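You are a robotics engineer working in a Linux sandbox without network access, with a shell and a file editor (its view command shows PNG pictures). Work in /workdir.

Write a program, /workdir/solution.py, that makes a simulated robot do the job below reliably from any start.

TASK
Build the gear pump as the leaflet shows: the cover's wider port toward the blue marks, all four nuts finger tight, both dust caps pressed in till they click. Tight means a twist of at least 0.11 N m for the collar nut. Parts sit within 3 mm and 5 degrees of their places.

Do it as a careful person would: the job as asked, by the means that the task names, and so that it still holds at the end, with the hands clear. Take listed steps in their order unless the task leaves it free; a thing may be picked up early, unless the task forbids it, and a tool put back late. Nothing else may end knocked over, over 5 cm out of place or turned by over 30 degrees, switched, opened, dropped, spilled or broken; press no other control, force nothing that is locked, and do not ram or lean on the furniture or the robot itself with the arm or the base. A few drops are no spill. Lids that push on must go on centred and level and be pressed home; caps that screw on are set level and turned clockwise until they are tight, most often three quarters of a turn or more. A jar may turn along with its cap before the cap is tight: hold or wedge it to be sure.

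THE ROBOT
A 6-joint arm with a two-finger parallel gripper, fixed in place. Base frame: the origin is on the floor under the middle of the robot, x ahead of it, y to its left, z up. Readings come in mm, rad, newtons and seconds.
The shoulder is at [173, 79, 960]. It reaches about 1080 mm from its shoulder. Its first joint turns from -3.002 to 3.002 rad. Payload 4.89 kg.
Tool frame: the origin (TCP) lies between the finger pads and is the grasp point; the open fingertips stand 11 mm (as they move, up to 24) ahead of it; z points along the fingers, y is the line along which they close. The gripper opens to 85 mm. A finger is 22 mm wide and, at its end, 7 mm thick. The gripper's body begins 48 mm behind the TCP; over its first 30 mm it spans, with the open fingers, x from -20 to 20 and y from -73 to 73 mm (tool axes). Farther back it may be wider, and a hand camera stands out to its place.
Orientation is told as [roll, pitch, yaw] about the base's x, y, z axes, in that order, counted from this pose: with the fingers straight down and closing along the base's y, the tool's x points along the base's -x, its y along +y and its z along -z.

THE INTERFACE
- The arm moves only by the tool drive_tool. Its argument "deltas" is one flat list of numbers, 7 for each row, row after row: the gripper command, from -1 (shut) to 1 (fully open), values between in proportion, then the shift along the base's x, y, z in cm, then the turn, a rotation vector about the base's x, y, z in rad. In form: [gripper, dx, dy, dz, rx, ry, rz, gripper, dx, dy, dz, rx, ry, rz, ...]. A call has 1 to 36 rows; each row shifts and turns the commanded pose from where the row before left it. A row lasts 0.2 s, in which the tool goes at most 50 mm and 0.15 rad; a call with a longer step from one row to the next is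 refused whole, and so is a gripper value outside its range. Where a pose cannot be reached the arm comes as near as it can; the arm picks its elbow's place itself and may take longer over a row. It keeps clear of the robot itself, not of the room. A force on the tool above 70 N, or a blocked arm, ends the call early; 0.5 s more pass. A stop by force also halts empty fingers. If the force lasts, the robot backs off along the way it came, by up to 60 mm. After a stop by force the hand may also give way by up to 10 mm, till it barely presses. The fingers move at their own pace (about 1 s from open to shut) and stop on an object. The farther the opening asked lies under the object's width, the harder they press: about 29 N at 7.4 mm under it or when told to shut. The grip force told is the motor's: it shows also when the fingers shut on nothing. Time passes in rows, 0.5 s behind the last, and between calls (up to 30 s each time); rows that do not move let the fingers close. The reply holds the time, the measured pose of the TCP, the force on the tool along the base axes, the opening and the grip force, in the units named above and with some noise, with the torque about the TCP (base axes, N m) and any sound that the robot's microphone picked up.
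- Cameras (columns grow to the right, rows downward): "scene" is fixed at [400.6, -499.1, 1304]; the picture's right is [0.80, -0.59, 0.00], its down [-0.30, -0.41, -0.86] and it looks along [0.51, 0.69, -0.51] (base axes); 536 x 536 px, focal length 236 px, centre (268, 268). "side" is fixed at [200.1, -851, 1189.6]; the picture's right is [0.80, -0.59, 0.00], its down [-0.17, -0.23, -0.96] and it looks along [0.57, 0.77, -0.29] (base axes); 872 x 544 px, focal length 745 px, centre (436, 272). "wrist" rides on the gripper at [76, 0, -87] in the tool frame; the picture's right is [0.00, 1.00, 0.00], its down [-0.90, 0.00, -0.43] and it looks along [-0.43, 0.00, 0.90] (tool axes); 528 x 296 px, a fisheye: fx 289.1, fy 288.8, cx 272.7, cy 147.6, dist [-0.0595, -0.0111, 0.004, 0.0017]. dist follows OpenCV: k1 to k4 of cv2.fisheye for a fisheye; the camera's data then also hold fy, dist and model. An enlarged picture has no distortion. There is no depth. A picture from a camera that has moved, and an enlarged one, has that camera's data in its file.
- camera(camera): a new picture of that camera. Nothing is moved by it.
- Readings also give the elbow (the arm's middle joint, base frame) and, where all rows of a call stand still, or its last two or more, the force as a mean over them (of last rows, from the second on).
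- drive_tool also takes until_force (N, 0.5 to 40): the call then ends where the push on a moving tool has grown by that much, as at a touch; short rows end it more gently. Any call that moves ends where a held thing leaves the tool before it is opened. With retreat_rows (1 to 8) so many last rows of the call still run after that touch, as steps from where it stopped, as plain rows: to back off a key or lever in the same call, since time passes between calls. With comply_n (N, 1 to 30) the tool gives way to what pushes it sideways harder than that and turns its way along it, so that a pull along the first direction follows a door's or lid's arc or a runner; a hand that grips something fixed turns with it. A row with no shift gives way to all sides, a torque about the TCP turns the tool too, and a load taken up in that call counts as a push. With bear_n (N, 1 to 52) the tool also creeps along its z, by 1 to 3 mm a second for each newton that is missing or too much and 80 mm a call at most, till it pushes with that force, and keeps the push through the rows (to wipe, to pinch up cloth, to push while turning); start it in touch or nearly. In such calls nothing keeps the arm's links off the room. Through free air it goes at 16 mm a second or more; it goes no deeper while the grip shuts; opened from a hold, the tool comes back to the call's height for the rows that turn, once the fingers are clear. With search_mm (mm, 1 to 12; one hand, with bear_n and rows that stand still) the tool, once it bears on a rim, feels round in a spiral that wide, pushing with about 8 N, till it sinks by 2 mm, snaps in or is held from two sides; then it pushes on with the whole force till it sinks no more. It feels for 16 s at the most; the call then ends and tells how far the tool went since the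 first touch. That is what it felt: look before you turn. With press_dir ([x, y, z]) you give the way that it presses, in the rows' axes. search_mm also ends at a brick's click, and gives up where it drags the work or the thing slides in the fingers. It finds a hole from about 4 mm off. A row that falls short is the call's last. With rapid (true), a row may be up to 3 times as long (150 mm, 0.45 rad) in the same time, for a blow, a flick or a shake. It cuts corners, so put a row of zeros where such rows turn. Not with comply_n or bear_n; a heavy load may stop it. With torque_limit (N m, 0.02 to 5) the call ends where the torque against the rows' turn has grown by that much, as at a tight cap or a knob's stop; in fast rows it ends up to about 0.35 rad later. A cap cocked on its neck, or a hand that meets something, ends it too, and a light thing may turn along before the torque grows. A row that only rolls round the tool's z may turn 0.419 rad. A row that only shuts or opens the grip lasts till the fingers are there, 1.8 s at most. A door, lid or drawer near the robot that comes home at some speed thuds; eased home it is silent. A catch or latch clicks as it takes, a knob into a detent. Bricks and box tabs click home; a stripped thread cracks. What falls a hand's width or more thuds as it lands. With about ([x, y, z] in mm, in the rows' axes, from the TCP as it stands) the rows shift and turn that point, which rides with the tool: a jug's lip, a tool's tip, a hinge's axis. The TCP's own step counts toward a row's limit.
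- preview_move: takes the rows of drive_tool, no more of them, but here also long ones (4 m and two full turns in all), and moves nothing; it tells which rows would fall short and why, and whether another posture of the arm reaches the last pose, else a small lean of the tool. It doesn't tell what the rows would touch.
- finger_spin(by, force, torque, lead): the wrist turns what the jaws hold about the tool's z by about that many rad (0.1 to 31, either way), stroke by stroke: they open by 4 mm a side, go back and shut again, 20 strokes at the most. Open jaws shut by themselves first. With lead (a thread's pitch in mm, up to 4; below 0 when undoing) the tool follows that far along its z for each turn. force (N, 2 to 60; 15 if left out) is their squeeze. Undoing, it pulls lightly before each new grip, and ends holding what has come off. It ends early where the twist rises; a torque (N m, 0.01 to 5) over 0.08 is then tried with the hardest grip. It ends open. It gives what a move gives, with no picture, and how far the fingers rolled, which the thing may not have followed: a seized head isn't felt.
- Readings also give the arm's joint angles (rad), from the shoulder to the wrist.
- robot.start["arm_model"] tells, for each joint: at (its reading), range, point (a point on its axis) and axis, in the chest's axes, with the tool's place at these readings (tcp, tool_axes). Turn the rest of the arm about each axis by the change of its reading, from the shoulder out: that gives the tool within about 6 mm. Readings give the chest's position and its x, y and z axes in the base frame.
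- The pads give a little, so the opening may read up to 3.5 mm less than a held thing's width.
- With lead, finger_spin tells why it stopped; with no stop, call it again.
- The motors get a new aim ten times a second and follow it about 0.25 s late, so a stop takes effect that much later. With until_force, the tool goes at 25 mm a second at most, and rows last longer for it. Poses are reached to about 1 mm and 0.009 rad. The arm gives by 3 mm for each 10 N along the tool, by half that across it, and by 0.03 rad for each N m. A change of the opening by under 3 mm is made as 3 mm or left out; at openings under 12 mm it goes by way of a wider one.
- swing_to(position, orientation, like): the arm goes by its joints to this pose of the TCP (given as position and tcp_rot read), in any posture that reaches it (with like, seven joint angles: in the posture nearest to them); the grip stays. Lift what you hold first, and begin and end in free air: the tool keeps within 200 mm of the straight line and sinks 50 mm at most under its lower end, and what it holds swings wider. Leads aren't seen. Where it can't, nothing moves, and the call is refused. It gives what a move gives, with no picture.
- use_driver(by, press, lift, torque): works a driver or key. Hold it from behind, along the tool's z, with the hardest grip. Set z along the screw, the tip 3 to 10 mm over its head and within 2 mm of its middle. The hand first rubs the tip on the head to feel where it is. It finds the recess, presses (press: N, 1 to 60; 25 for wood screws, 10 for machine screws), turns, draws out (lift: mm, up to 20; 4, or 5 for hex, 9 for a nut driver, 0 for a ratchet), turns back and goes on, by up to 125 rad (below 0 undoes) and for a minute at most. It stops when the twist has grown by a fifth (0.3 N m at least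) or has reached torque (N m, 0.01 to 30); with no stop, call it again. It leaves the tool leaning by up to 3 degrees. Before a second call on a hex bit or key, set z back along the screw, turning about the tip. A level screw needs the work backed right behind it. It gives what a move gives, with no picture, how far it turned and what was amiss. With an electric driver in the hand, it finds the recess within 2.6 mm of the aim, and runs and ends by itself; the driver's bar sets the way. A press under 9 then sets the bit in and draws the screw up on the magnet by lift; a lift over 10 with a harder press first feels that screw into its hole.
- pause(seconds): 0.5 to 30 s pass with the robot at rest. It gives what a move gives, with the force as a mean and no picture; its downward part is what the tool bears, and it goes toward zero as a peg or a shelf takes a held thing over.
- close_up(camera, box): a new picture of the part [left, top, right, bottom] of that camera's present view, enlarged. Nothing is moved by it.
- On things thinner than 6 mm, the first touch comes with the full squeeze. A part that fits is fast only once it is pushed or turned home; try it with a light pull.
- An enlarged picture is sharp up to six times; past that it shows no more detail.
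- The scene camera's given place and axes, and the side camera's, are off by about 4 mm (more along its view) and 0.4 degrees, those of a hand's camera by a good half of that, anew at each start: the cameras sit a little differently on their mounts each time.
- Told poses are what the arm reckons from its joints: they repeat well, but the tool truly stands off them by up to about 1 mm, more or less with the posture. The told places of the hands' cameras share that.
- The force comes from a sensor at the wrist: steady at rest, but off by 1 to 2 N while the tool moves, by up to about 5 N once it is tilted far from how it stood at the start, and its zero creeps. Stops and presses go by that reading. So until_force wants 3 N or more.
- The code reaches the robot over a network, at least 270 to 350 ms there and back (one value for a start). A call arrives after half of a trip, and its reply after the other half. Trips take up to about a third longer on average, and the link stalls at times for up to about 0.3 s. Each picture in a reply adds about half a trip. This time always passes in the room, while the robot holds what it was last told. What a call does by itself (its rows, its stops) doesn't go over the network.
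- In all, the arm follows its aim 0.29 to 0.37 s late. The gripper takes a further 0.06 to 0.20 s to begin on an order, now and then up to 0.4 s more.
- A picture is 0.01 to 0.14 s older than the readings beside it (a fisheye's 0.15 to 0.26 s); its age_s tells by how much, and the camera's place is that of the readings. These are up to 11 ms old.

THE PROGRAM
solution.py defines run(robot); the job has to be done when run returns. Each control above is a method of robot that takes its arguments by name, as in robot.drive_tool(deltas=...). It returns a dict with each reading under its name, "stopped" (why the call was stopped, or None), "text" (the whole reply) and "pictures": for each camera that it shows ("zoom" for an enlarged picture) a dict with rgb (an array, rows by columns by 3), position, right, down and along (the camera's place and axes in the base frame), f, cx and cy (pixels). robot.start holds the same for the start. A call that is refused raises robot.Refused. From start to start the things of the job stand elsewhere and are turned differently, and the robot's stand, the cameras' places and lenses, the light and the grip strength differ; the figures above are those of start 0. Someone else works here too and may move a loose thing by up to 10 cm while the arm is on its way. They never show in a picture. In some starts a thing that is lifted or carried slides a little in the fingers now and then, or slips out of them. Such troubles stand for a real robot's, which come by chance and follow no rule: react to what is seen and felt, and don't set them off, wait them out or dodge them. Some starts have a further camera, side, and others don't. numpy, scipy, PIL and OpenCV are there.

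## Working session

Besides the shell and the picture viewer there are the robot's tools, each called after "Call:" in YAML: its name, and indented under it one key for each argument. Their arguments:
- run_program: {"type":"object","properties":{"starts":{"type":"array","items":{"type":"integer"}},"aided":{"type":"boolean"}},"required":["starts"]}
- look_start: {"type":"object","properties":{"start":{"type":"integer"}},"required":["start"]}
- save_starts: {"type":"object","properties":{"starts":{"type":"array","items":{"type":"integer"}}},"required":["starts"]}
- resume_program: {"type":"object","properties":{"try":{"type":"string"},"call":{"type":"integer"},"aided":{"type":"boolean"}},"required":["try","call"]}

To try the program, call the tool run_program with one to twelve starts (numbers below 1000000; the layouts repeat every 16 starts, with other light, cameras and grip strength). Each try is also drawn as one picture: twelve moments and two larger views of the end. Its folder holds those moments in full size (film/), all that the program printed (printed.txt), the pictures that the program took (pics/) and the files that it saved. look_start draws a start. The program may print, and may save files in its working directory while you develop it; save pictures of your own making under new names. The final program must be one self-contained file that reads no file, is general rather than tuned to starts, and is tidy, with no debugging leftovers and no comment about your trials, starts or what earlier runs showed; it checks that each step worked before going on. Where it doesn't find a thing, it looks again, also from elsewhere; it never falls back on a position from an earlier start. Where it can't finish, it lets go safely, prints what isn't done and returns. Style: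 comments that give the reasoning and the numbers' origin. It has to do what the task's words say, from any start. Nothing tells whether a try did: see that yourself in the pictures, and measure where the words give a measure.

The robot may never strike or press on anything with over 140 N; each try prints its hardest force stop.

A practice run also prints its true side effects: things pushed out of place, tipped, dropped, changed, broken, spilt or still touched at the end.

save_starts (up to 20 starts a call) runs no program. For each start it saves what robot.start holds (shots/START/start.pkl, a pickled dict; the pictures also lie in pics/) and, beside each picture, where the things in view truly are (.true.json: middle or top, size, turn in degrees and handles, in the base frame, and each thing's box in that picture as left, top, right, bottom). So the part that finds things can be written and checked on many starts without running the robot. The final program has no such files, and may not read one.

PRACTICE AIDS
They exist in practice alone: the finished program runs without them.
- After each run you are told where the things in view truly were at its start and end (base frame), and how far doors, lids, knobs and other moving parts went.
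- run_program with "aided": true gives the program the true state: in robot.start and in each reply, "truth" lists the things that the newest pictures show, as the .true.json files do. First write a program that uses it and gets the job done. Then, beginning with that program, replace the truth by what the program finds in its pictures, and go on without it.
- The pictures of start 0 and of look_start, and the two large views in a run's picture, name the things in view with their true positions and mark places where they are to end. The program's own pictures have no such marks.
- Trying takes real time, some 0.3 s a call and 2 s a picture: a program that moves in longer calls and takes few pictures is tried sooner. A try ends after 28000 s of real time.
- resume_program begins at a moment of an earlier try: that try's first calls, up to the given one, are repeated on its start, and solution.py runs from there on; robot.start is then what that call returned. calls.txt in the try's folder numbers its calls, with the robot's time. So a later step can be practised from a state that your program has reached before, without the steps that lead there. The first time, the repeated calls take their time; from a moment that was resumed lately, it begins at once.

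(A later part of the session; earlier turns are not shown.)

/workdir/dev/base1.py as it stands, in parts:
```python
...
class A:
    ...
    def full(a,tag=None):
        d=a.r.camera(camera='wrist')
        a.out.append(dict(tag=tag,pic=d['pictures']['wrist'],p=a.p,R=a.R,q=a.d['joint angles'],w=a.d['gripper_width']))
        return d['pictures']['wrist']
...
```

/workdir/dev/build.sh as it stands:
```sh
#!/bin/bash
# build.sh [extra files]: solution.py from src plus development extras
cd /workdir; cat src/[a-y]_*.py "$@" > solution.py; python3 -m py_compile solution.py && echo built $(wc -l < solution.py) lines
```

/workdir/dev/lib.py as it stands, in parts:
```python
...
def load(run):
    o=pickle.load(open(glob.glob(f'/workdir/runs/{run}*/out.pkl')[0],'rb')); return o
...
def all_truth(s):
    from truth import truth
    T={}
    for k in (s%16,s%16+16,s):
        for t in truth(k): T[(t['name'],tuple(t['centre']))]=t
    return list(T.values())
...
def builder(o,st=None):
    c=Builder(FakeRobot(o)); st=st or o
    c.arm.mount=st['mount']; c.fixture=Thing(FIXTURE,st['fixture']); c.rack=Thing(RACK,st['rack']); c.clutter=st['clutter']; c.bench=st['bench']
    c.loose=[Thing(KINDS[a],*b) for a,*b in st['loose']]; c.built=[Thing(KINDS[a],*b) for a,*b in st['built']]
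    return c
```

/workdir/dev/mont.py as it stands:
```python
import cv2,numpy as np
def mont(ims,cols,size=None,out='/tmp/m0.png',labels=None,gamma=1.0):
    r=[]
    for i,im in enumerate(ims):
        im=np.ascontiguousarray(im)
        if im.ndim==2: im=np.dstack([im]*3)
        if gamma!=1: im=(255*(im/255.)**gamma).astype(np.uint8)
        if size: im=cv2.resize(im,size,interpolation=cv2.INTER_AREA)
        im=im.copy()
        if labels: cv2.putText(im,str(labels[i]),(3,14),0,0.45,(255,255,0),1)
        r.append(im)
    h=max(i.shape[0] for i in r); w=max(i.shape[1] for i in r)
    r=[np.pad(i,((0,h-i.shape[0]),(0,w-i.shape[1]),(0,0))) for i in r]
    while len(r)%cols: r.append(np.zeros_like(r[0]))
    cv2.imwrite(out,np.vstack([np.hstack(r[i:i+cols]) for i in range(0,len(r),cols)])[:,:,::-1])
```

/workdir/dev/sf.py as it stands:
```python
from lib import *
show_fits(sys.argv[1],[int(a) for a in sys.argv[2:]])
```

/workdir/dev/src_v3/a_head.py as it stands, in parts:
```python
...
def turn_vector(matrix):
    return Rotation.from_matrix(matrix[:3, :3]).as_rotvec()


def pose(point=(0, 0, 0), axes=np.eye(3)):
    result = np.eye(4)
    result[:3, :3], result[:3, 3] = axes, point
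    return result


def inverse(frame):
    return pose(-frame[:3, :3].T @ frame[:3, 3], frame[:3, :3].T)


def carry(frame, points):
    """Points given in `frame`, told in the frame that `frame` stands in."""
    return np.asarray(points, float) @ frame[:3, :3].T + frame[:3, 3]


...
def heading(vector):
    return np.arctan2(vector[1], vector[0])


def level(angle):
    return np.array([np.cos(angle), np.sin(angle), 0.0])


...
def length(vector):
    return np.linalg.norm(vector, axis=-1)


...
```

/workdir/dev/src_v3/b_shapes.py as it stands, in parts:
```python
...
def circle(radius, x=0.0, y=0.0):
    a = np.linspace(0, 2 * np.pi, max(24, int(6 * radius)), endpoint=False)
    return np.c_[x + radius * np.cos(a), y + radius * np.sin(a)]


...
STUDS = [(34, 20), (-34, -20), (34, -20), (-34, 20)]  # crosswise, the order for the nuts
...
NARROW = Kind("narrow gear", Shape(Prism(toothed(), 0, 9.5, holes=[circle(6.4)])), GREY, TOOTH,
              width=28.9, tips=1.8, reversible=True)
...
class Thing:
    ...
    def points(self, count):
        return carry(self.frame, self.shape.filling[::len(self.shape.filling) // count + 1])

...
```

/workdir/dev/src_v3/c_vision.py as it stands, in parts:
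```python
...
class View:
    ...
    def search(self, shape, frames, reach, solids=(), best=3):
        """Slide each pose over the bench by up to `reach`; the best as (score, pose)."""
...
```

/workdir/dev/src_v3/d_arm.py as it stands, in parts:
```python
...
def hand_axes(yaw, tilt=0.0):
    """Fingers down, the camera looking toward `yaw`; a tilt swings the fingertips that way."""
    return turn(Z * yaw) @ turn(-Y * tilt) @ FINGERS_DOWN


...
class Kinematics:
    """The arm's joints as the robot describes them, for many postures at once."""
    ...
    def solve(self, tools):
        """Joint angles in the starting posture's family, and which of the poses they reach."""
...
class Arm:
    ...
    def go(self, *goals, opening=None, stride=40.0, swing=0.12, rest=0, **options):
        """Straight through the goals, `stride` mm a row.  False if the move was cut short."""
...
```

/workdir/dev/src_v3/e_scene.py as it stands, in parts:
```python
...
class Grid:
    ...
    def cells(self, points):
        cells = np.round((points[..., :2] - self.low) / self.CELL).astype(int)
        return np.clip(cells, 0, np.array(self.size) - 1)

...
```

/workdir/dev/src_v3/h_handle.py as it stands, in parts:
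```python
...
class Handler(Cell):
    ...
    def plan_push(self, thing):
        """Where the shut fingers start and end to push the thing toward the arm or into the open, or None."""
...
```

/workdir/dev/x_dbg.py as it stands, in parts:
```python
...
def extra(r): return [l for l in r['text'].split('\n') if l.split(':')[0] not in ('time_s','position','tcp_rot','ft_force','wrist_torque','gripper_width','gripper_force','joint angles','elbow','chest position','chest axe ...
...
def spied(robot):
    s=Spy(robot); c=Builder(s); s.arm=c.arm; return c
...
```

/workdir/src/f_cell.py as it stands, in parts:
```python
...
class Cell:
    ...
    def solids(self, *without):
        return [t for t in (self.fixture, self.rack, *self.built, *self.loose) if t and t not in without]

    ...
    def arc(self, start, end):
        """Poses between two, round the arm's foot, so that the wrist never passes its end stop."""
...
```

```bash
cd /workdir && cat > dev/t32.py <<'EOF'
from lib import *
for run in sys.argv[1:]:
    o=load(run); K=Kinematics(o['start']); print(run,'foot',K.foot,'p1',K.points[1],'limits',K.limits.round(2).tolist(),'fixture',o['fixture'][:3,3], 'r %.0f'%length((o['fixture'][:3,3]-K.foot)[:2]))
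    for z in (765,800,840,880,910,950,1000):
        rs=np.arange(800,1150,2.0)
        out=[]
        for tilt in (0,0.12,0.3,0.6):
            T=np.array([pose(np.r_[K.foot[0]+r,K.foot[1],z],hand_axes(0,tilt)) for r in rs]); j,ok=K.solve(T)
            out.append((rs[ok].max(), j[ok][-1,3].round(2)))
        print(z,out)
EOF
python3 dev/t32.py 023_start87 022_start86; grep -n "^STEP 10" -A22 runs/023_start87/trace.txt | head -30 | cut -c1-200
```

```text
023_start87 foot [ 60.1   0.  740. ] p1 [179.   70.1 960.1] limits [[-2.97, 2.97], [-1.66, 1.95], [0.0, 0.0], [0.03, 2.86], [-1.15, 4.76], [-2.97, 2.97], [-3.05, 3.05]] fixture [929.85 -99.79 786.48] r 875
765 [(np.float64(922.0), np.float64(0.18)), (np.float64(950.0), np.float64(0.21)), (np.float64(990.0), np.float64(0.2)), (np.float64(1042.0), np.float64(0.17))]
800 [(np.float64(920.0), np.float64(0.16)), (np.float64(948.0), np.float64(0.2)), (np.float64(990.0), np.float64(0.17)), (np.float64(1042.0), np.float64(0.21))]
840 [(np.float64(914.0), np.float64(0.19)), (np.float64(944.0), np.float64(0.2)), (np.float64(986.0), np.float64(0.2)), (np.float64(1042.0), np.float64(0.2))]
880 [(np.float64(908.0), np.float64(0.16)), (np.float64(938.0), np.float64(0.19)), (np.float64(982.0), np.float64(0.17)), (np.float64(1040.0), np.float64(0.2))]
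910 [(np.float64(900.0), np.float64(0.2)), (np.float64(932.0), np.float64(0.18)), (np.float64(976.0), np.float64(0.19)), (np.float64(1038.0), np.float64(0.17))]
950 [(np.float64(890.0), np.float64(0.18)), (np.float64(922.0), np.float64(0.19)), (np.float64(968.0), np.float64(0.18)), (np.float64(1032.0), np.float64(0.19))]
1000 [(np.float64(874.0), np.float64(0.17)), (np.float64(906.0), np.float64(0.2)), (np.float64(954.0), np.float64(0.19)), (np.float64(1022.0), np.float64(0.19))]
022_start86 foot [ 60.1    0.19 740.  ] p1 [177.21  73.26 959.7 ] limits [[-2.97, 2.97], [-1.66, 1.95], [0.0, 0.0], [0.03, 2.86], [-1.15, 4.76], [-2.97, 2.97], [-3.05, 3.05]] fixture [879.46  48.41 785.7 ] r 821
765 [(np.float64(922.0), np.float64(0.18)), (np.float64(950.0), np.float64(0.21)), (np.float64(990.0), np.float64(0.2)), (np.float64(1042.0), np.float64(0.17))]
800 [(np.float64(920.0), np.float64(0.16)), (np.float64(948.0), np.float64(0.2)), (np.float64(990.0), np.float64(0.17)), (np.float64(1042.0), np.float64(0.21))]
840 [(np.float64(914.0), np.float64(0.19)), (np.float64(944.0), np.float64(0.19)), (np.float64(986.0), np.float64(0.2)), (np.float64(1042.0), np.float64(0.2))]
880 [(np.float64(908.0), np.float64(0.16)), (np.float64(938.0), np.float64(0.19)), (np.float64(982.0), np.float64(0.17)), (np.float64(1040.0), np.float64(0.2))]
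910 [(np.float64(900.0), np.float64(0.2)), (np.float64(932.0), np.float64(0.18)), (np.float64(976.0), np.float64(0.19)), (np.float64(1038.0), np.float64(0.17))]
950 [(np.float64(890.0), np.float64(0.18)), (np.float64(922.0), np.float64(0.18)), (np.float64(968.0), np.float64(0.18)), (np.float64(1032.0), np.float64(0.19))]
1000 [(np.float64(874.0), np.float64(0.17)), (np.float64(906.0), np.float64(0.2)), (np.float64(954.0), np.float64(0.19)), (np.float64(1022.0), np.float64(0.19))]
373:STEP 10 collar nut
374-  #379 t1115 drive_ 11  p [923.8 -79.6 965. ] d [ 0.4  0.2 -0.1] r [ 0  0 -3] F [ 0.6  0.1 -1.1] T [-0.01  0.08 -0.02] w 0.0 22.0  
375-  #381 t1120 drive_ 16  p [931.7 -98.8 973.6] d [0.2 0.1 0.4] r [ 3 -1 -3] F [ 0.7  0.2 -1.1] T [-0.02  0.11 -0.01] w 0.0 21.7  
376-  #383 t1125 drive_ 16  p [ 916.7 -117.1  965.2] d [-0.7 -0.4  0.2] r [1 2 2] F [ 1.   0.3 -0.4] T [-0.03  0.15 -0.01] w 0.0 21.9  
377-  #385 t1131 drive_ 21  p [ 751.4 -253.9  834. ] d [ 0.1  0.1 -0.1] r [-1 -2  5] F [ 0.7  0.1 -0.2] T [-0.02  0.1   0.  ] w 0.0 21.9  
378- fit76 look collar nut standing s 0.99 like 1.00 at [ 743.3 -252.6  748.2] d [ 1.  -0.8 -0. ]
379- plan collar nut 0.1s ('cost 0.0 gap 5.0 w 13.0 z', [0.0, 0.0, -1.0], 'swivel 0.39 -0.45', 'to', [910.0, -66.0, 850.0])
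380-  #387 t1135 drive_ 9  p [ 743.5 -252.9  806.1] d [ 0.2 -0.3  0. ] r [ 1 -2  1] F [0.8 0.2 0.1] T [-0.02  0.12 -0.01] w 22.8 0.1  
381- fit77 reach_round collar nut s 0.96 d(tool) [ 0.16 -0.06  0.  ] r [ 0  0 -5]
382-  #389 t1137 drive_ 2  p [ 742.8 -252.3  795.9] d [-0.4  0.4 -0.1] r [ 0 -2 -5] F [ 0.5  0.3 -0.3] T [-0.03  0.07 -0.01] w 22.8 0.1  
383-  #390 t1140 drive_ 7 {'until_force': 4} p [ 743.  -252.4  769.2] d [-0.1  0.3  0.1] r [ 0 -2 -5] F [ 0.6  0.1 -0.4] T [-0.01  0.1   0.  ] w 22.8 0.0  
384-  #391 t1142 drive_ 3  p [ 743.1 -252.3  769.3] d [0.  0.4 0.2] r [-7  4 -5] F [0.9 0.5 0.3] T [-0.06  0.14  0.  ] w 12.8 17.0  
385-  #392 t1145 drive_ 6 {'until_force': 15} p [ 743.  -252.3  814. ] d [-0.1  0.4 -0.1] r [-7  4 -5] F [ 0.9 -0.1 -1.2] T [ 0.02  0.11 -0.02] w 12.8 17.7  
386-  #393 t1150 drive_ 21  p [909.9 -65.6 903.9] d [-0.1 -0.   0.1] r [-4  3  0] F [ 0.3 -0.2 -1.1] T [ 0.04  0.02 -0.02] w 12.8 17.2  
387- fit78 check_held collar nut s 0.93 d(tool) [-0.08  0.12 -0.37] r [ 0 -8  0]
388-  #395 t1152 drive_ 2  p [909.9 -65.7 903.2] d [-0.1 -0.  -0.2] r [-2  2  1] F [ 0.6  0.  -1.1] T [ 0.    0.07 -0.02] w 12.8 17.5  
389-  #396 t1154 drive_ 6 {'until_force': 5} p [910.  -65.9 886.7] d [-0.  -0.2  2.7] r [-2  2  1] F [1.  0.1 0.3] T [0.   0.09 0.  ] w 12.8 17.7 stopped in row 6: the force on the tool changed by 
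390-  #397 t1185 finger 0 {'by': 8, 'lead': 1.25, 'torque': 0.2} p [909.8 -66.3 884.9] d [-0.2 -0.4 -1.8] r [  -15     6 -1716] F [ 0.8  0.3 -0.4] T [-0.05  0.12 -0.01] w 21.2 0.0  ['fingers rolled: 7
391-  #398 t1188 drive_ 5 {'until_force': 8} p [909.8 -66.3 919.9] d [0. 0. 0.] r [0 0 0] F [ 0.7  0.1 -0.7] T [ 0.    0.1  -0.01] w 21.2 0.1  
392- fit79 on_seat collar nut s 0.96 d [ 0.2 -0.1  7. ] r [ -3   2 378]
393-  #400 t1191 drive_ 6  p [910.4 -65.4 922.8] d [ 0.3  0.2 -0.4] r [ 4 -1  1] F [ 0.7 -0.2 -0.8] T [ 0.03  0.1  -0.01] w 21.2 0.1  
394- fit80 reach_round collar nut s 0.96 d(tool) [0.17 0.21 0.04] r [0 0 2]
395-  #402 t1194 drive_ 2  p [910.3 -65.5 913.7] d [-0.1  0.1  0.5] r [ 4 -1  3] F [ 1.  -0.1  0. ] T [ 0.02  0.15 -0.02] w 21.2 0.1  
```

```bash
cd /workdir && cat dev/truth.py && cat > dev/t33.py <<'EOF'
from lib import *
from truth import truth
for s in range(16):
    T=all_truth(s); names=sorted(set(t['name'] for t in T))
    if s==0: print(names); print([t for t in T if 'nut' in t['name']][0])
import re,os
for d in sorted(glob.glob('/workdir/runs/*/out.pkl')):
    try:
        o=pickle.load(open(d,'rb')); F=o['fixture']; K=Kinematics(o['start'])
        s=int(re.search(r'start(\d+)',d).group(1))
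        print(s%16,s,F[:3,3].round(),'yaw %.2f'%heading(F[:3,0]),'far stud %.0f'%max(length((carry(F,(x,y,0))-K.foot)[:2]) for x,y in STUDS))
    except Exception as e: pass
EOF
python3 dev/t33.py | sort -n | awk '!s[$1]++'
cat > dev/e11.py <<'EOF'
def run(robot):
    c=spied(robot); arm=c.arm; b=0.45
    def at(r,z,t=0): return pose(arm.foot*(1,1,0)+level(b)*r+Z*z,hand_axes(b,t))
    arm.go(*c.arc(arm.aim,at(800,1000)),at(860,922),rest=2,opening=20)
    for z in (922,880):
        for r in (885,892,896,899,902,905,908,911,914,920):
            ok=arm.go(at(r,z),stride=8,rest=2); g=at(r,z); rp=arm.reply
            print(z,r,ok,'model',arm.kinematics.solve([g])[1][0],'d',(arm.tool-g)[:3,3].round(1),'r',(1000*turn_vector(arm.tool@inverse(g))).round(),'j4 %.2f'%rp['joint angles'][3],[l[:150] for l in extra(rp) if not l.startswith('mean')])
        arm.go(at(860,880),stride=8,rest=2)
EOF
dev/build.sh dev/x_dbg.py dev/e11.py
```

```text
import json,glob,numpy as np
def truth(s):
    T={}
    for f in glob.glob(f'/workdir/shots/{s}/pics/000_*.true.json'):
        for t in json.load(open(f))['things']: T[(t['name'],tuple(t['centre']))]=t
    return [T[k] for k in sorted(T)]
0 32 [830. -49. 786.] yaw 1.57 far stud 794
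['centre plate', 'collar nut', 'dowel pin', 'drive gear', 'idler gear', 'inlet dust cap', 'narrow gear', 'outlet dust cap', 'pump cover', 'thick gear housing', 'thin gear housing']
{'name': 'collar nut', 'centre': [668.0, -295.0, 748.0], 'size': [15.0, 17.0, 17.0], 'yaw': 62.0, 'tilt': 0, 'foot_top_z': [740.0, 757.0], 'box': [305, 392, 312, 403]}
1 1 [730.  -0. 786.] yaw 1.57 far stud 691
2 2 [ 880. -100.  786.] yaw 1.57 far stud 851
3 3 [516. 375. 786.] yaw 2.36 far stud 614
4 36 [ 831. -101.  786.] yaw 1.57 far stud 802
5 5 [730. -50. 786.] yaw 1.57 far stud 695
6 38 [880.  50. 786.] yaw -1.57 far stud 844
7 87 [ 930. -100.  786.] yaw 1.56 far stud 900
8 56 [729. -50. 786.] yaw 1.57 far stud 694
10 74 [880. 100. 786.] yaw 1.58 far stud 850
11 11 [880.  50. 786.] yaw 1.57 far stud 844
14 78 [830.   0. 787.] yaw 1.57 far stud 791
15 15 [730.   0. 787.] yaw 1.58 far stud 691
built 2018 lines
```

Call:
run_program:
  starts: [7]
  aided: true

```text
start 7: the program ran to its end; ended at 48 s after 24 calls; force stops 0; side effects: none; picture: runs/024_start7/film.png
truly, at the start (base frame, mm): dowel pin middle [827.0, -437.0, 775.0], turned -83.0 degrees; dowel pin middle [832.0, -478.0, 775.0], turned -83.0 degrees; drive gear middle [740.0, -150.0, 779.0], turned 43.0 degrees; idler gear middle [821.0, -389.0, 795.0], turned -83.0 degrees; thick gear housing middle [748.0, 48.0, 750.0], turned -77.0 degrees; centre plate middle [911.0, 334.0, 745.0], turned -124.0 degrees; narrow gear middle [813.0, -187.0, 745.0], turned -49.0 degrees; narrow gear middle [974.0, -215.0, 745.0], turned 103.0 degrees; thin gear housing middle [908.0, 194.0, 745.0], turned -29.0 degrees; pump cover middle [977.0, 38.0, 752.0], turned -35.0 degrees; collar nut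 middle [828.0, 11.0, 748.0], turned 42.0 degrees; collar nut middle [977.0, -291.0, 748.0], turned -24.0 degrees; collar nut middle [698.0, -391.0, 748.0], turned -169.0 degrees; collar nut middle [743.0, -253.0, 748.0], turned 33.0 degrees; inlet dust cap middle [823.0, -110.0, 751.0], turned 0.0 degrees; outlet dust cap middle [728.0, -458.0, 749.0], turned -47.0 degrees
truly, at the end (base frame, mm): dowel pin middle [827.0, -437.0, 775.0], turned -83.0 degrees; dowel pin middle [832.0, -478.0, 775.0], turned -83.0 degrees; drive gear middle [740.0, -150.0, 779.0], turned 43.0 degrees; idler gear middle [821.0, -389.0, 795.0], turned -83.0 degrees; thick gear housing middle [748.0, 48.0, 750.0], turned -77.0 degrees; centre plate middle [911.0, 334.0, 745.0], turned -124.0 degrees; narrow gear middle [813.0, -187.0, 745.0], turned -49.0 degrees; narrow gear middle [974.0, -215.0, 745.0], turned 103.0 degrees; thin gear housing middle [908.0, 194.0, 745.0], turned -29.0 degrees; pump cover middle [977.0, 38.0, 752.0], turned -35.0 degrees; collar nut middle [828.0, 11.0, 748.0], turned 42.0 degrees; collar nut middle [977.0, -291.0, 748.0], turned -24.0 degrees; collar nut middle [698.0, -391.0, 748.0], turned -169.0 degrees; collar nut middle [743.0, -253.0, 748.0], turned 33.0 degrees; inlet dust cap middle [823.0, -110.0, 751.0], turned 0.0 degrees; outlet dust cap middle [728.0, -458.0, 749.0], turned -47.0 degrees
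922 885 True model True d [ 0.  -0.  -0.4] r [ 0.  0. -1.] j4 0.40 []
922 892 True model True d [-0.8  0.2  0.2] r [ 0.  0. -1.] j4 0.31 []
922 896 True model True d [-0.8 -0.5  0.1] r [ 0.  0. -1.] j4 0.25 []
922 899 True model False d [-0.4 -0.2 -0.5] r [ 0.  0. -1.] j4 0.17 []
922 902 True model False d [-0.5 -0.  -0.4] r [ 1. -2. -1.] j4 0.06 []
922 905 True model False d [-2.4 -0.9 -0.9] r [ 1. -3. -2.] j4 0.04 []
922 908 False model False d [-5.1 -2.2 -1. ] r [ 1. -3. -2.] j4 0.04 ['out of reach, approached as far as the arm can: row 1 (row 1: joint 3 at its end (1 is at the shoulder); short by 5.0 mm and 0.0 rad)']
922 911 False model False d [-7.4 -2.7 -1.1] r [ 2. -5. -2.] j4 0.02 ['out of reach, approached as far as the arm can: row 1 (row 1: joint 3 at its end (1 is at the shoulder); short by 3.0 mm and 0.0 rad)']
922 914 False model False d [-8.4 -4.  -0.9] r [  8. -10.  -1.] j4 0.04 ['out of reach, approached as far as the arm can: row 1 (row 1: joint 3 at its end (1 is at the shoulder); short by 5.0 mm and 0.0 rad)']
922 920 False model False d [-13.6  -6.6  -1. ] r [  7. -10.  -1.] j4 0.05 ['out of reach, approached as far as the arm can: row 1 (row 1: joint 3 at its end (1 is at the shoulder); short by 7.0 mm and 0.0 rad)']
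880 885 True model True d [ 0.1 -0.3  0.3] r [ 1. -3. -2.] j4 0.51 []
880 892 True model True d [-0.3 -0.1 -0.4] r [ 1. -3. -2.] j4 0.45 []
880 896 True model True d [-0.2  0.4  0. ] r [ 1. -3. -2.] j4 0.40 []
880 899 True model True d [ 0.2 -0.3  0.2] r [ 2. -5. -2.] j4 0.35 []
880 902 True model True d [-0.   0.1 -0.1] r [ 1. -3. -2.] j4 0.31 []
880 905 True model True d [ 0.4 -0.1  0.2] r [ 1. -3. -2.] j4 0.26 []
880 908 True model True d [-0.4 -0.3  0.1] r [ 1. -3. -2.] j4 0.21 []
880 911 True model False d [-0.  -0.5 -0.1] r [ 2. -5. -2.] j4 0.11 []
880 914 True model False d [-1.5 -0.4 -0.4] r [ 3. -6. -1.] j4 0.04 []
880 920 False model False d [-6.9 -3.2 -0.3] r [ 3. -6. -1.] j4 0.04 ['out of reach, approached as far as the arm can: row 1 (row 1: joint 3 at its end (1 is at the shoulder); short by 8.0 mm and 0.0 rad)']
```

```bash
cd /workdir && cat > dev/t34.py <<'EOF'
from lib import *
import matplotlib; matplotlib.use('Agg'); import matplotlib.pyplot as plt
o=load(sys.argv[1]); st=[s for s in o['states'] if len(s['built'])==int(sys.argv[2])][0]; c=builder(o,st)
fig,ax=plt.subplots(figsize=(9,9))
for b in c.clutter+[b for t in c.solids() for b in t.blocks]:
    h=cv2.convexHull(b[:,:2].astype(np.float32))[:,0]; ax.fill(h[:,0],h[:,1],alpha=0.4,color=plt.cm.jet((b[:,2].max()-740)/150))
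ax.imshow(c.bench,extent=(c.grid.low[0],c.grid.low[0]+2*c.grid.size[0],c.grid.low[1],c.grid.low[1]+2*c.grid.size[1]),origin='lower',cmap='Greens',alpha=0.2)
ax.set_xlim(300,1300); ax.set_ylim(-600,600); ax.set_aspect(1); plt.tight_layout(); plt.savefig('/tmp/m0.png',dpi=100)
EOF
python3 dev/t34.py 023_start87 7
```

```text
Traceback (most recent call last):
  File "/workdir/dev/t34.py", line 2, in <module>
    import matplotlib; matplotlib.use('Agg'); import matplotlib.pyplot as plt
    ^^^^^^^^^^^^^^^^^
ModuleNotFoundError: No module named 'matplotlib'
```

View /tmp/m0.png

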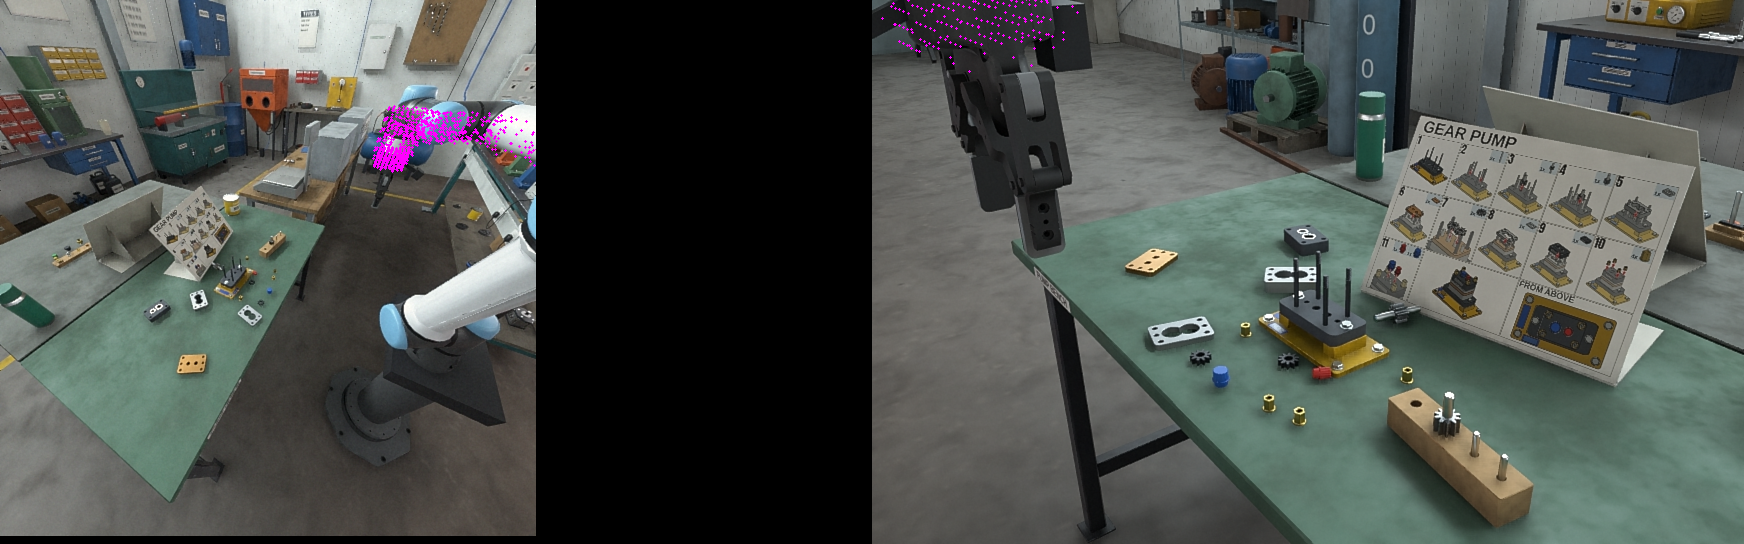

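```bash
cd /workdir && cat >> dev/lib.py <<'EOF'
def bench_map(c,extra=(),box=(500,1200,-500,400),k=1.0):
    x0,x1,y0,y1=box; im=np.full((int((x1-x0)*k),int((y1-y0)*k),3),255,np.uint8)
    px=lambda p:np.round(np.c_[y1-p[:,1],x1-p[:,0]]*k).astype(np.int32)
    yy,xx=np.mgrid[:im.shape[0],:im.shape[1]]; P=np.dstack([x1-yy/k,y1-xx/k]); ce=c.grid.cells(P); im[c.bench[ce[...,1],ce[...,0]]>0]=(215,240,215)
    for b in sorted(c.clutter+[b for t in c.solids() for b in t.blocks],key=lambda b:b[:,2].max()):
        col=cv2.applyColorMap(np.uint8([[np.clip((b[:,2].max()-740)/150*255,0,255)]]),cv2.COLORMAP_JET)[0,0][::-1].tolist()
        cv2.fillConvexPoly(im,cv2.convexHull(px(b)),col)
    for r in (900,1000): cv2.circle(im,tuple(px(c.arm.foot[None])[0].tolist()),int(r*k),(0,0,0),1)
    for p in extra:
        for u in px(p): cv2.circle(im,tuple(u.tolist()),1,(255,0,255),-1)
    return im
EOF
cat > dev/t34.py <<'EOF'
from lib import *
o=load(sys.argv[1]); st=[s for s in o['states'] if len(s['built'])==int(sys.argv[2])][0]; c=builder(o,st)
cv2.imwrite('/tmp/m0.png',bench_map(c)[...,::-1])
EOF
python3 dev/t34.py 023_start87 7
```

```text
(no output)
```

View /tmp/m0.png

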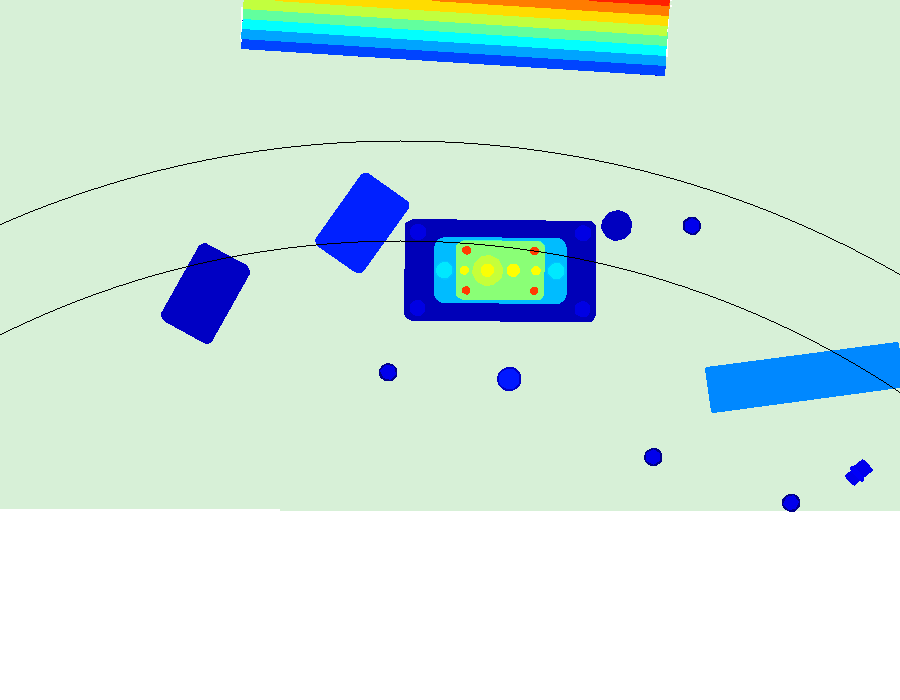

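```bash
cd /workdir && cat > dev/t35.py <<'EOF'
from lib import *
o=load('023_start87'); st=[s for s in o['states'] if len(s['built'])==7][0]; c=builder(o,st)
t=[t for t in c.loose if t.kind is NARROW][0]
_room=c.room; log=[]
def rm(tools,*a,**k):
    r=_room(tools,*a,**k); log.append((np.asarray(tools)[0],r)); return r
c.room=rm
print(c.plan_push(t))
for T,r in log[:60]: print(T[:3,3].round(),T[:3,2].round(2),T[:3,1].round(2),r)
print(len(log))
EOF
python3 dev/t35.py
```

```text
(array([[  -0.23,   -0.93,    0.29, 1003.72],
       [  -0.97,    0.22,   -0.07, -203.78],
       [  -0.  ,   -0.3 ,   -0.96,  767.79],
       [   0.  ,    0.  ,    0.  ,    1.  ]]), array([[  -0.23,   -0.93,    0.29,  946.25],
       [  -0.97,    0.22,   -0.07, -221.02],
       [  -0.  ,   -0.3 ,   -0.96,  767.79],
       [   0.  ,    0.  ,    0.  ,    1.  ]]))
[1007. -207.  767.] [ 0.  0. -1.] [0.23 0.97 0.  ] [-2. -2.]
[1005. -207.  767.] [ 0.  0. -1.] [-0.53  0.85  0.  ] [-2. -2.]
[1009. -206.  767.] [ 0.  0. -1.] [0.85 0.53 0.  ] [-2. -2.]
[1001. -205.  769.] [ 0.29 -0.07 -0.96] [0.23 0.97 0.  ] [2. 2.]
[1001. -205.  769.] [ 0.29 -0.07 -0.96] [0.23 0.97 0.  ] [ 2.  2. -1. -1. -1. -1.]
[1009. -206.  767.] [ 0.  0. -1.] [-0.97  0.23  0.  ] [-2. -2.]
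[1009. -206.  767.] [ 0.  0. -1.] [ 0.97 -0.23  0.  ] [-2. -2.]
[1009. -206.  767.] [ 0.  0. -1.] [-0.85 -0.53  0.  ] [-2. -2.]
[1005. -207.  767.] [ 0.  0. -1.] [ 0.53 -0.85  0.  ] [-2. -2.]
[ 996. -203.  769.] [ 0.51 -0.12 -0.85] [0.23 0.97 0.  ] [-1.  2.]
[1004. -204.  768.] [ 0.29 -0.07 -0.96] [-0.93  0.22 -0.3 ] [2. 2.]
[1004. -204.  768.] [ 0.29 -0.07 -0.96] [-0.93  0.22 -0.3 ] [2. 2. 2. 2. 2. 2.]
12
```

```bash
cd /workdir && awk '/^STEP 9/{s=1} /^STEP 10/{exit} s{print}' runs/023_start87/trace.txt | cut -c1-220 | tail -22; python3 dev/sf.py 023_start87 68 69 70 71 75 | head; for r in runs/021* runs/022* runs/023*; do echo $r $(awk '/^STEP 9/{s=1} /^STEP 10/{exit} s{print}' $r/trace.txt | grep -E "look cover|reach_round cover|check_held cover|on_seat cover" | awk '{printf "%s:%s ", substr($2,1,5), ($2=="look"?$6:$5)}'); done
```

```text
 fit65 look thick housing standing s 0.62 like 0.94 at [979.6  39.  749.9] d [3.1 0.9 0.1]
 fit66 look thin housing standing s 0.34 like 0.36 at [986.5  37.6 744.9] d [10.  -0.6  0. ]
 fit67 look centre plate standing s 0.00 like 0.00 at [986.4  37.  744.9] d [ 9.8 -1.1  0. ]
 fit68 look cover standing s 0.82 like 1.00 at [977.4  38.8 751.7] d [0.8 0.7 0. ]
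 plan cover 0.2s ('cost 0.9 gap 5.0 w 57.8 z', [-0.06, 0.0, -1.0], 'swivel -0.64 -1.47', 'to', [930.0, -100.0, 826.0])
  #366 t1085 drive_ 13  p [976.5  39.7 808.5] d [0.1 0.2 0.5] r [-1  6  2] F [ 0.6  0.6 -0.4] T [-0.07  0.08 -0.03] w 68.0 0.0  
 fit69 reach_round cover s 0.78 d(tool) [-0.62  0.02  0.27] r [ 1  0 23]
  #368 t1087 drive_ 2  p [977.3  38.7 797.4] d [ 0.4 -0.5 -0.3] r [ 0  5 -2] F [ 0.5  0.8 -0.7] T [-0.11  0.08 -0.01] w 68.0 0.1  
  #369 t1090 drive_ 8 {'until_force': 4} p [977.2  39.1 765.4] d [ 0.2 -0.1 -0.3] r [ 0  5 -2] F [ 0.9  0.5 -0.4] T [-0.07  0.13 -0.01] w 68.0 0.0  
  #370 t1092 drive_ 3  p [977.1  38.9 766.1] d [ 0.1 -0.3  0.4] r [ 8  2 -1] F [ 2.1 -0.2  1. ] T [ 0.16  0.27 -0.04] w 58.0 26.7  
  #371 t1095 drive_ 6 {'until_force': 15} p [977.   39.1 810.4] d [-0.  -0.1 -0.3] r [ 2  0 -2] F [ 0.3  0.2 -4.3] T [-0.02  0.04 -0.03] w 58.0 26.4  
  #372 t1100 drive_ 18  p [929.8 -98.7 900.1] d [-0.   0.1 -0.2] r [1 0 0] F [ 0.9  0.9 -3.9] T [-0.12  0.14 -0.02] w 58.0 26.2  
 fit70 check_held cover s 0.80 d(tool) [ 0.63  0.31 -0.29] r [  1 -18   3]
 fit71 check_held cover s 0.72 d(tool) [ 0.34  0.21 -2.5 ] r [  1 -13   4]
 fit72 check_held cover s 0.44 d(tool) [-0.35 -0.15 -1.94] r [0 3 1]
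 fit73 check_held cover s 0.10 d(tool) [-0.03 -0.05 -0.53] r [ 0 -3 -1]
 fit74 check_held cover s 0.05 d(tool) [ 0.03 -0.01 -0.55] r [ 0  1 -1]
  #374 t1102 drive_ 2  p [929.6 -99.9 900.2] d [ 0.1 -0.2  0.1] r [-3  0 -3] F [ 1.5  0.6 -3.5] T [-0.08  0.22 -0.01] w 58.0 26.6  
  #375 t1106 drive_ 14 {'until_force': 10} p [930.2 -99.7 852.1] d [ 0.7 -0.1  2.6] r [-8 -5 -3] F [0.7 0.5 2.5] T [-0.16  0.   -0.04] w 58.0 27.0  
  #376 t1108 drive_ 3  p [930.1 -99.7 852.1] d [ 0.6 -0.1  2.6] r [-8 -5 -3] F [0.9 0.5 0.3] T [-0.08  0.13 -0.02] w 64.8 0.1  
  #377 t1111 drive_ 5 {'until_force': 8} p [929.8 -99.7 884.1] d [ 0.3 -0.1 -0.4] r [-1  2 -3] F [ 0.8  0.6 -0.9] T [-0.08  0.12 -0.03] w 64.8 0.0  
 fit75 on_seat cover s 0.73 d [ 0.1 -0.4 -0.6] r [ 2  0 -3]
runs/021_start64 look:0.97 reach:0.91 look:0.95 reach:0.91 check:0.91 on_se:0.86
runs/021_start70 look:0.84 reach:0.74 look:0.89 reach:0.88 look:0.83 reach:0.90 look:0.85 reach:0.88 look:0.84 reach:0.74 look:0.92 reach:0.79 look:0.84 reach:0.74 look:0.83 reach:0.71 look:0.85 reach:0.67 look:0.85 reach:0.60 look:0.92 reach:0.99 look:0.85 reach:0.91 look:0.86 reach:0.63 look:0.93 reach:0.78
runs/021_start74 look:0.91 reach:0.78 check:0.78 check:0.23 check:0.21 check:0.21 check:0.11 look:0.90 reach:0.90 check:0.91 on_se:0.88
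runs/021_start78 look:0.86 reach:0.65 look:0.90 reach:0.64 look:0.86 look:0.85 reach:0.95 look:0.41 look:0.91 reach:0.94 look:0.88 reach:0.95 look:0.89 reach:0.69 look:0.87 reach:0.66 look:0.87 reach:0.67 look:0.87 reach:0.95 look:0.87 reach:0.94 look:0.97 reach:0.76 look:0.93 reach:0.92 look:0.86 reach:0.81
runs/022_start81 look:0.90 reach:0.82 check:0.87 on_se:0.91
runs/022_start82
runs/022_start86 look:0.91 reach:0.67 look:0.95 reach:0.89 check:0.87 on_se:0.85
runs/022_start94 look:0.92 look:0.91 look:0.94 reach:0.91 check:0.23 check:0.85 on_se:0.82
runs/023_start83 look:0.93 reach:0.77 check:0.86 on_se:0.83
runs/023_start84 look:0.91 reach:0.80 look:0.88 reach:0.82 check:0.87 on_se:0.81
runs/023_start85 look:0.90 reach:0.80 look:0.84 reach:0.87 check:0.97 look:0.97 reach:0.85 check:0.80 check:0.43 check:0.28 check:0.23 check:0.12 look:0.93 reach:0.85 check:0.42 check:0.92 on_se:0.84
runs/023_start87 look:0.82 reach:0.78 check:0.80 check:0.72 check:0.44 check:0.10 check:0.05 on_se:0.73
```

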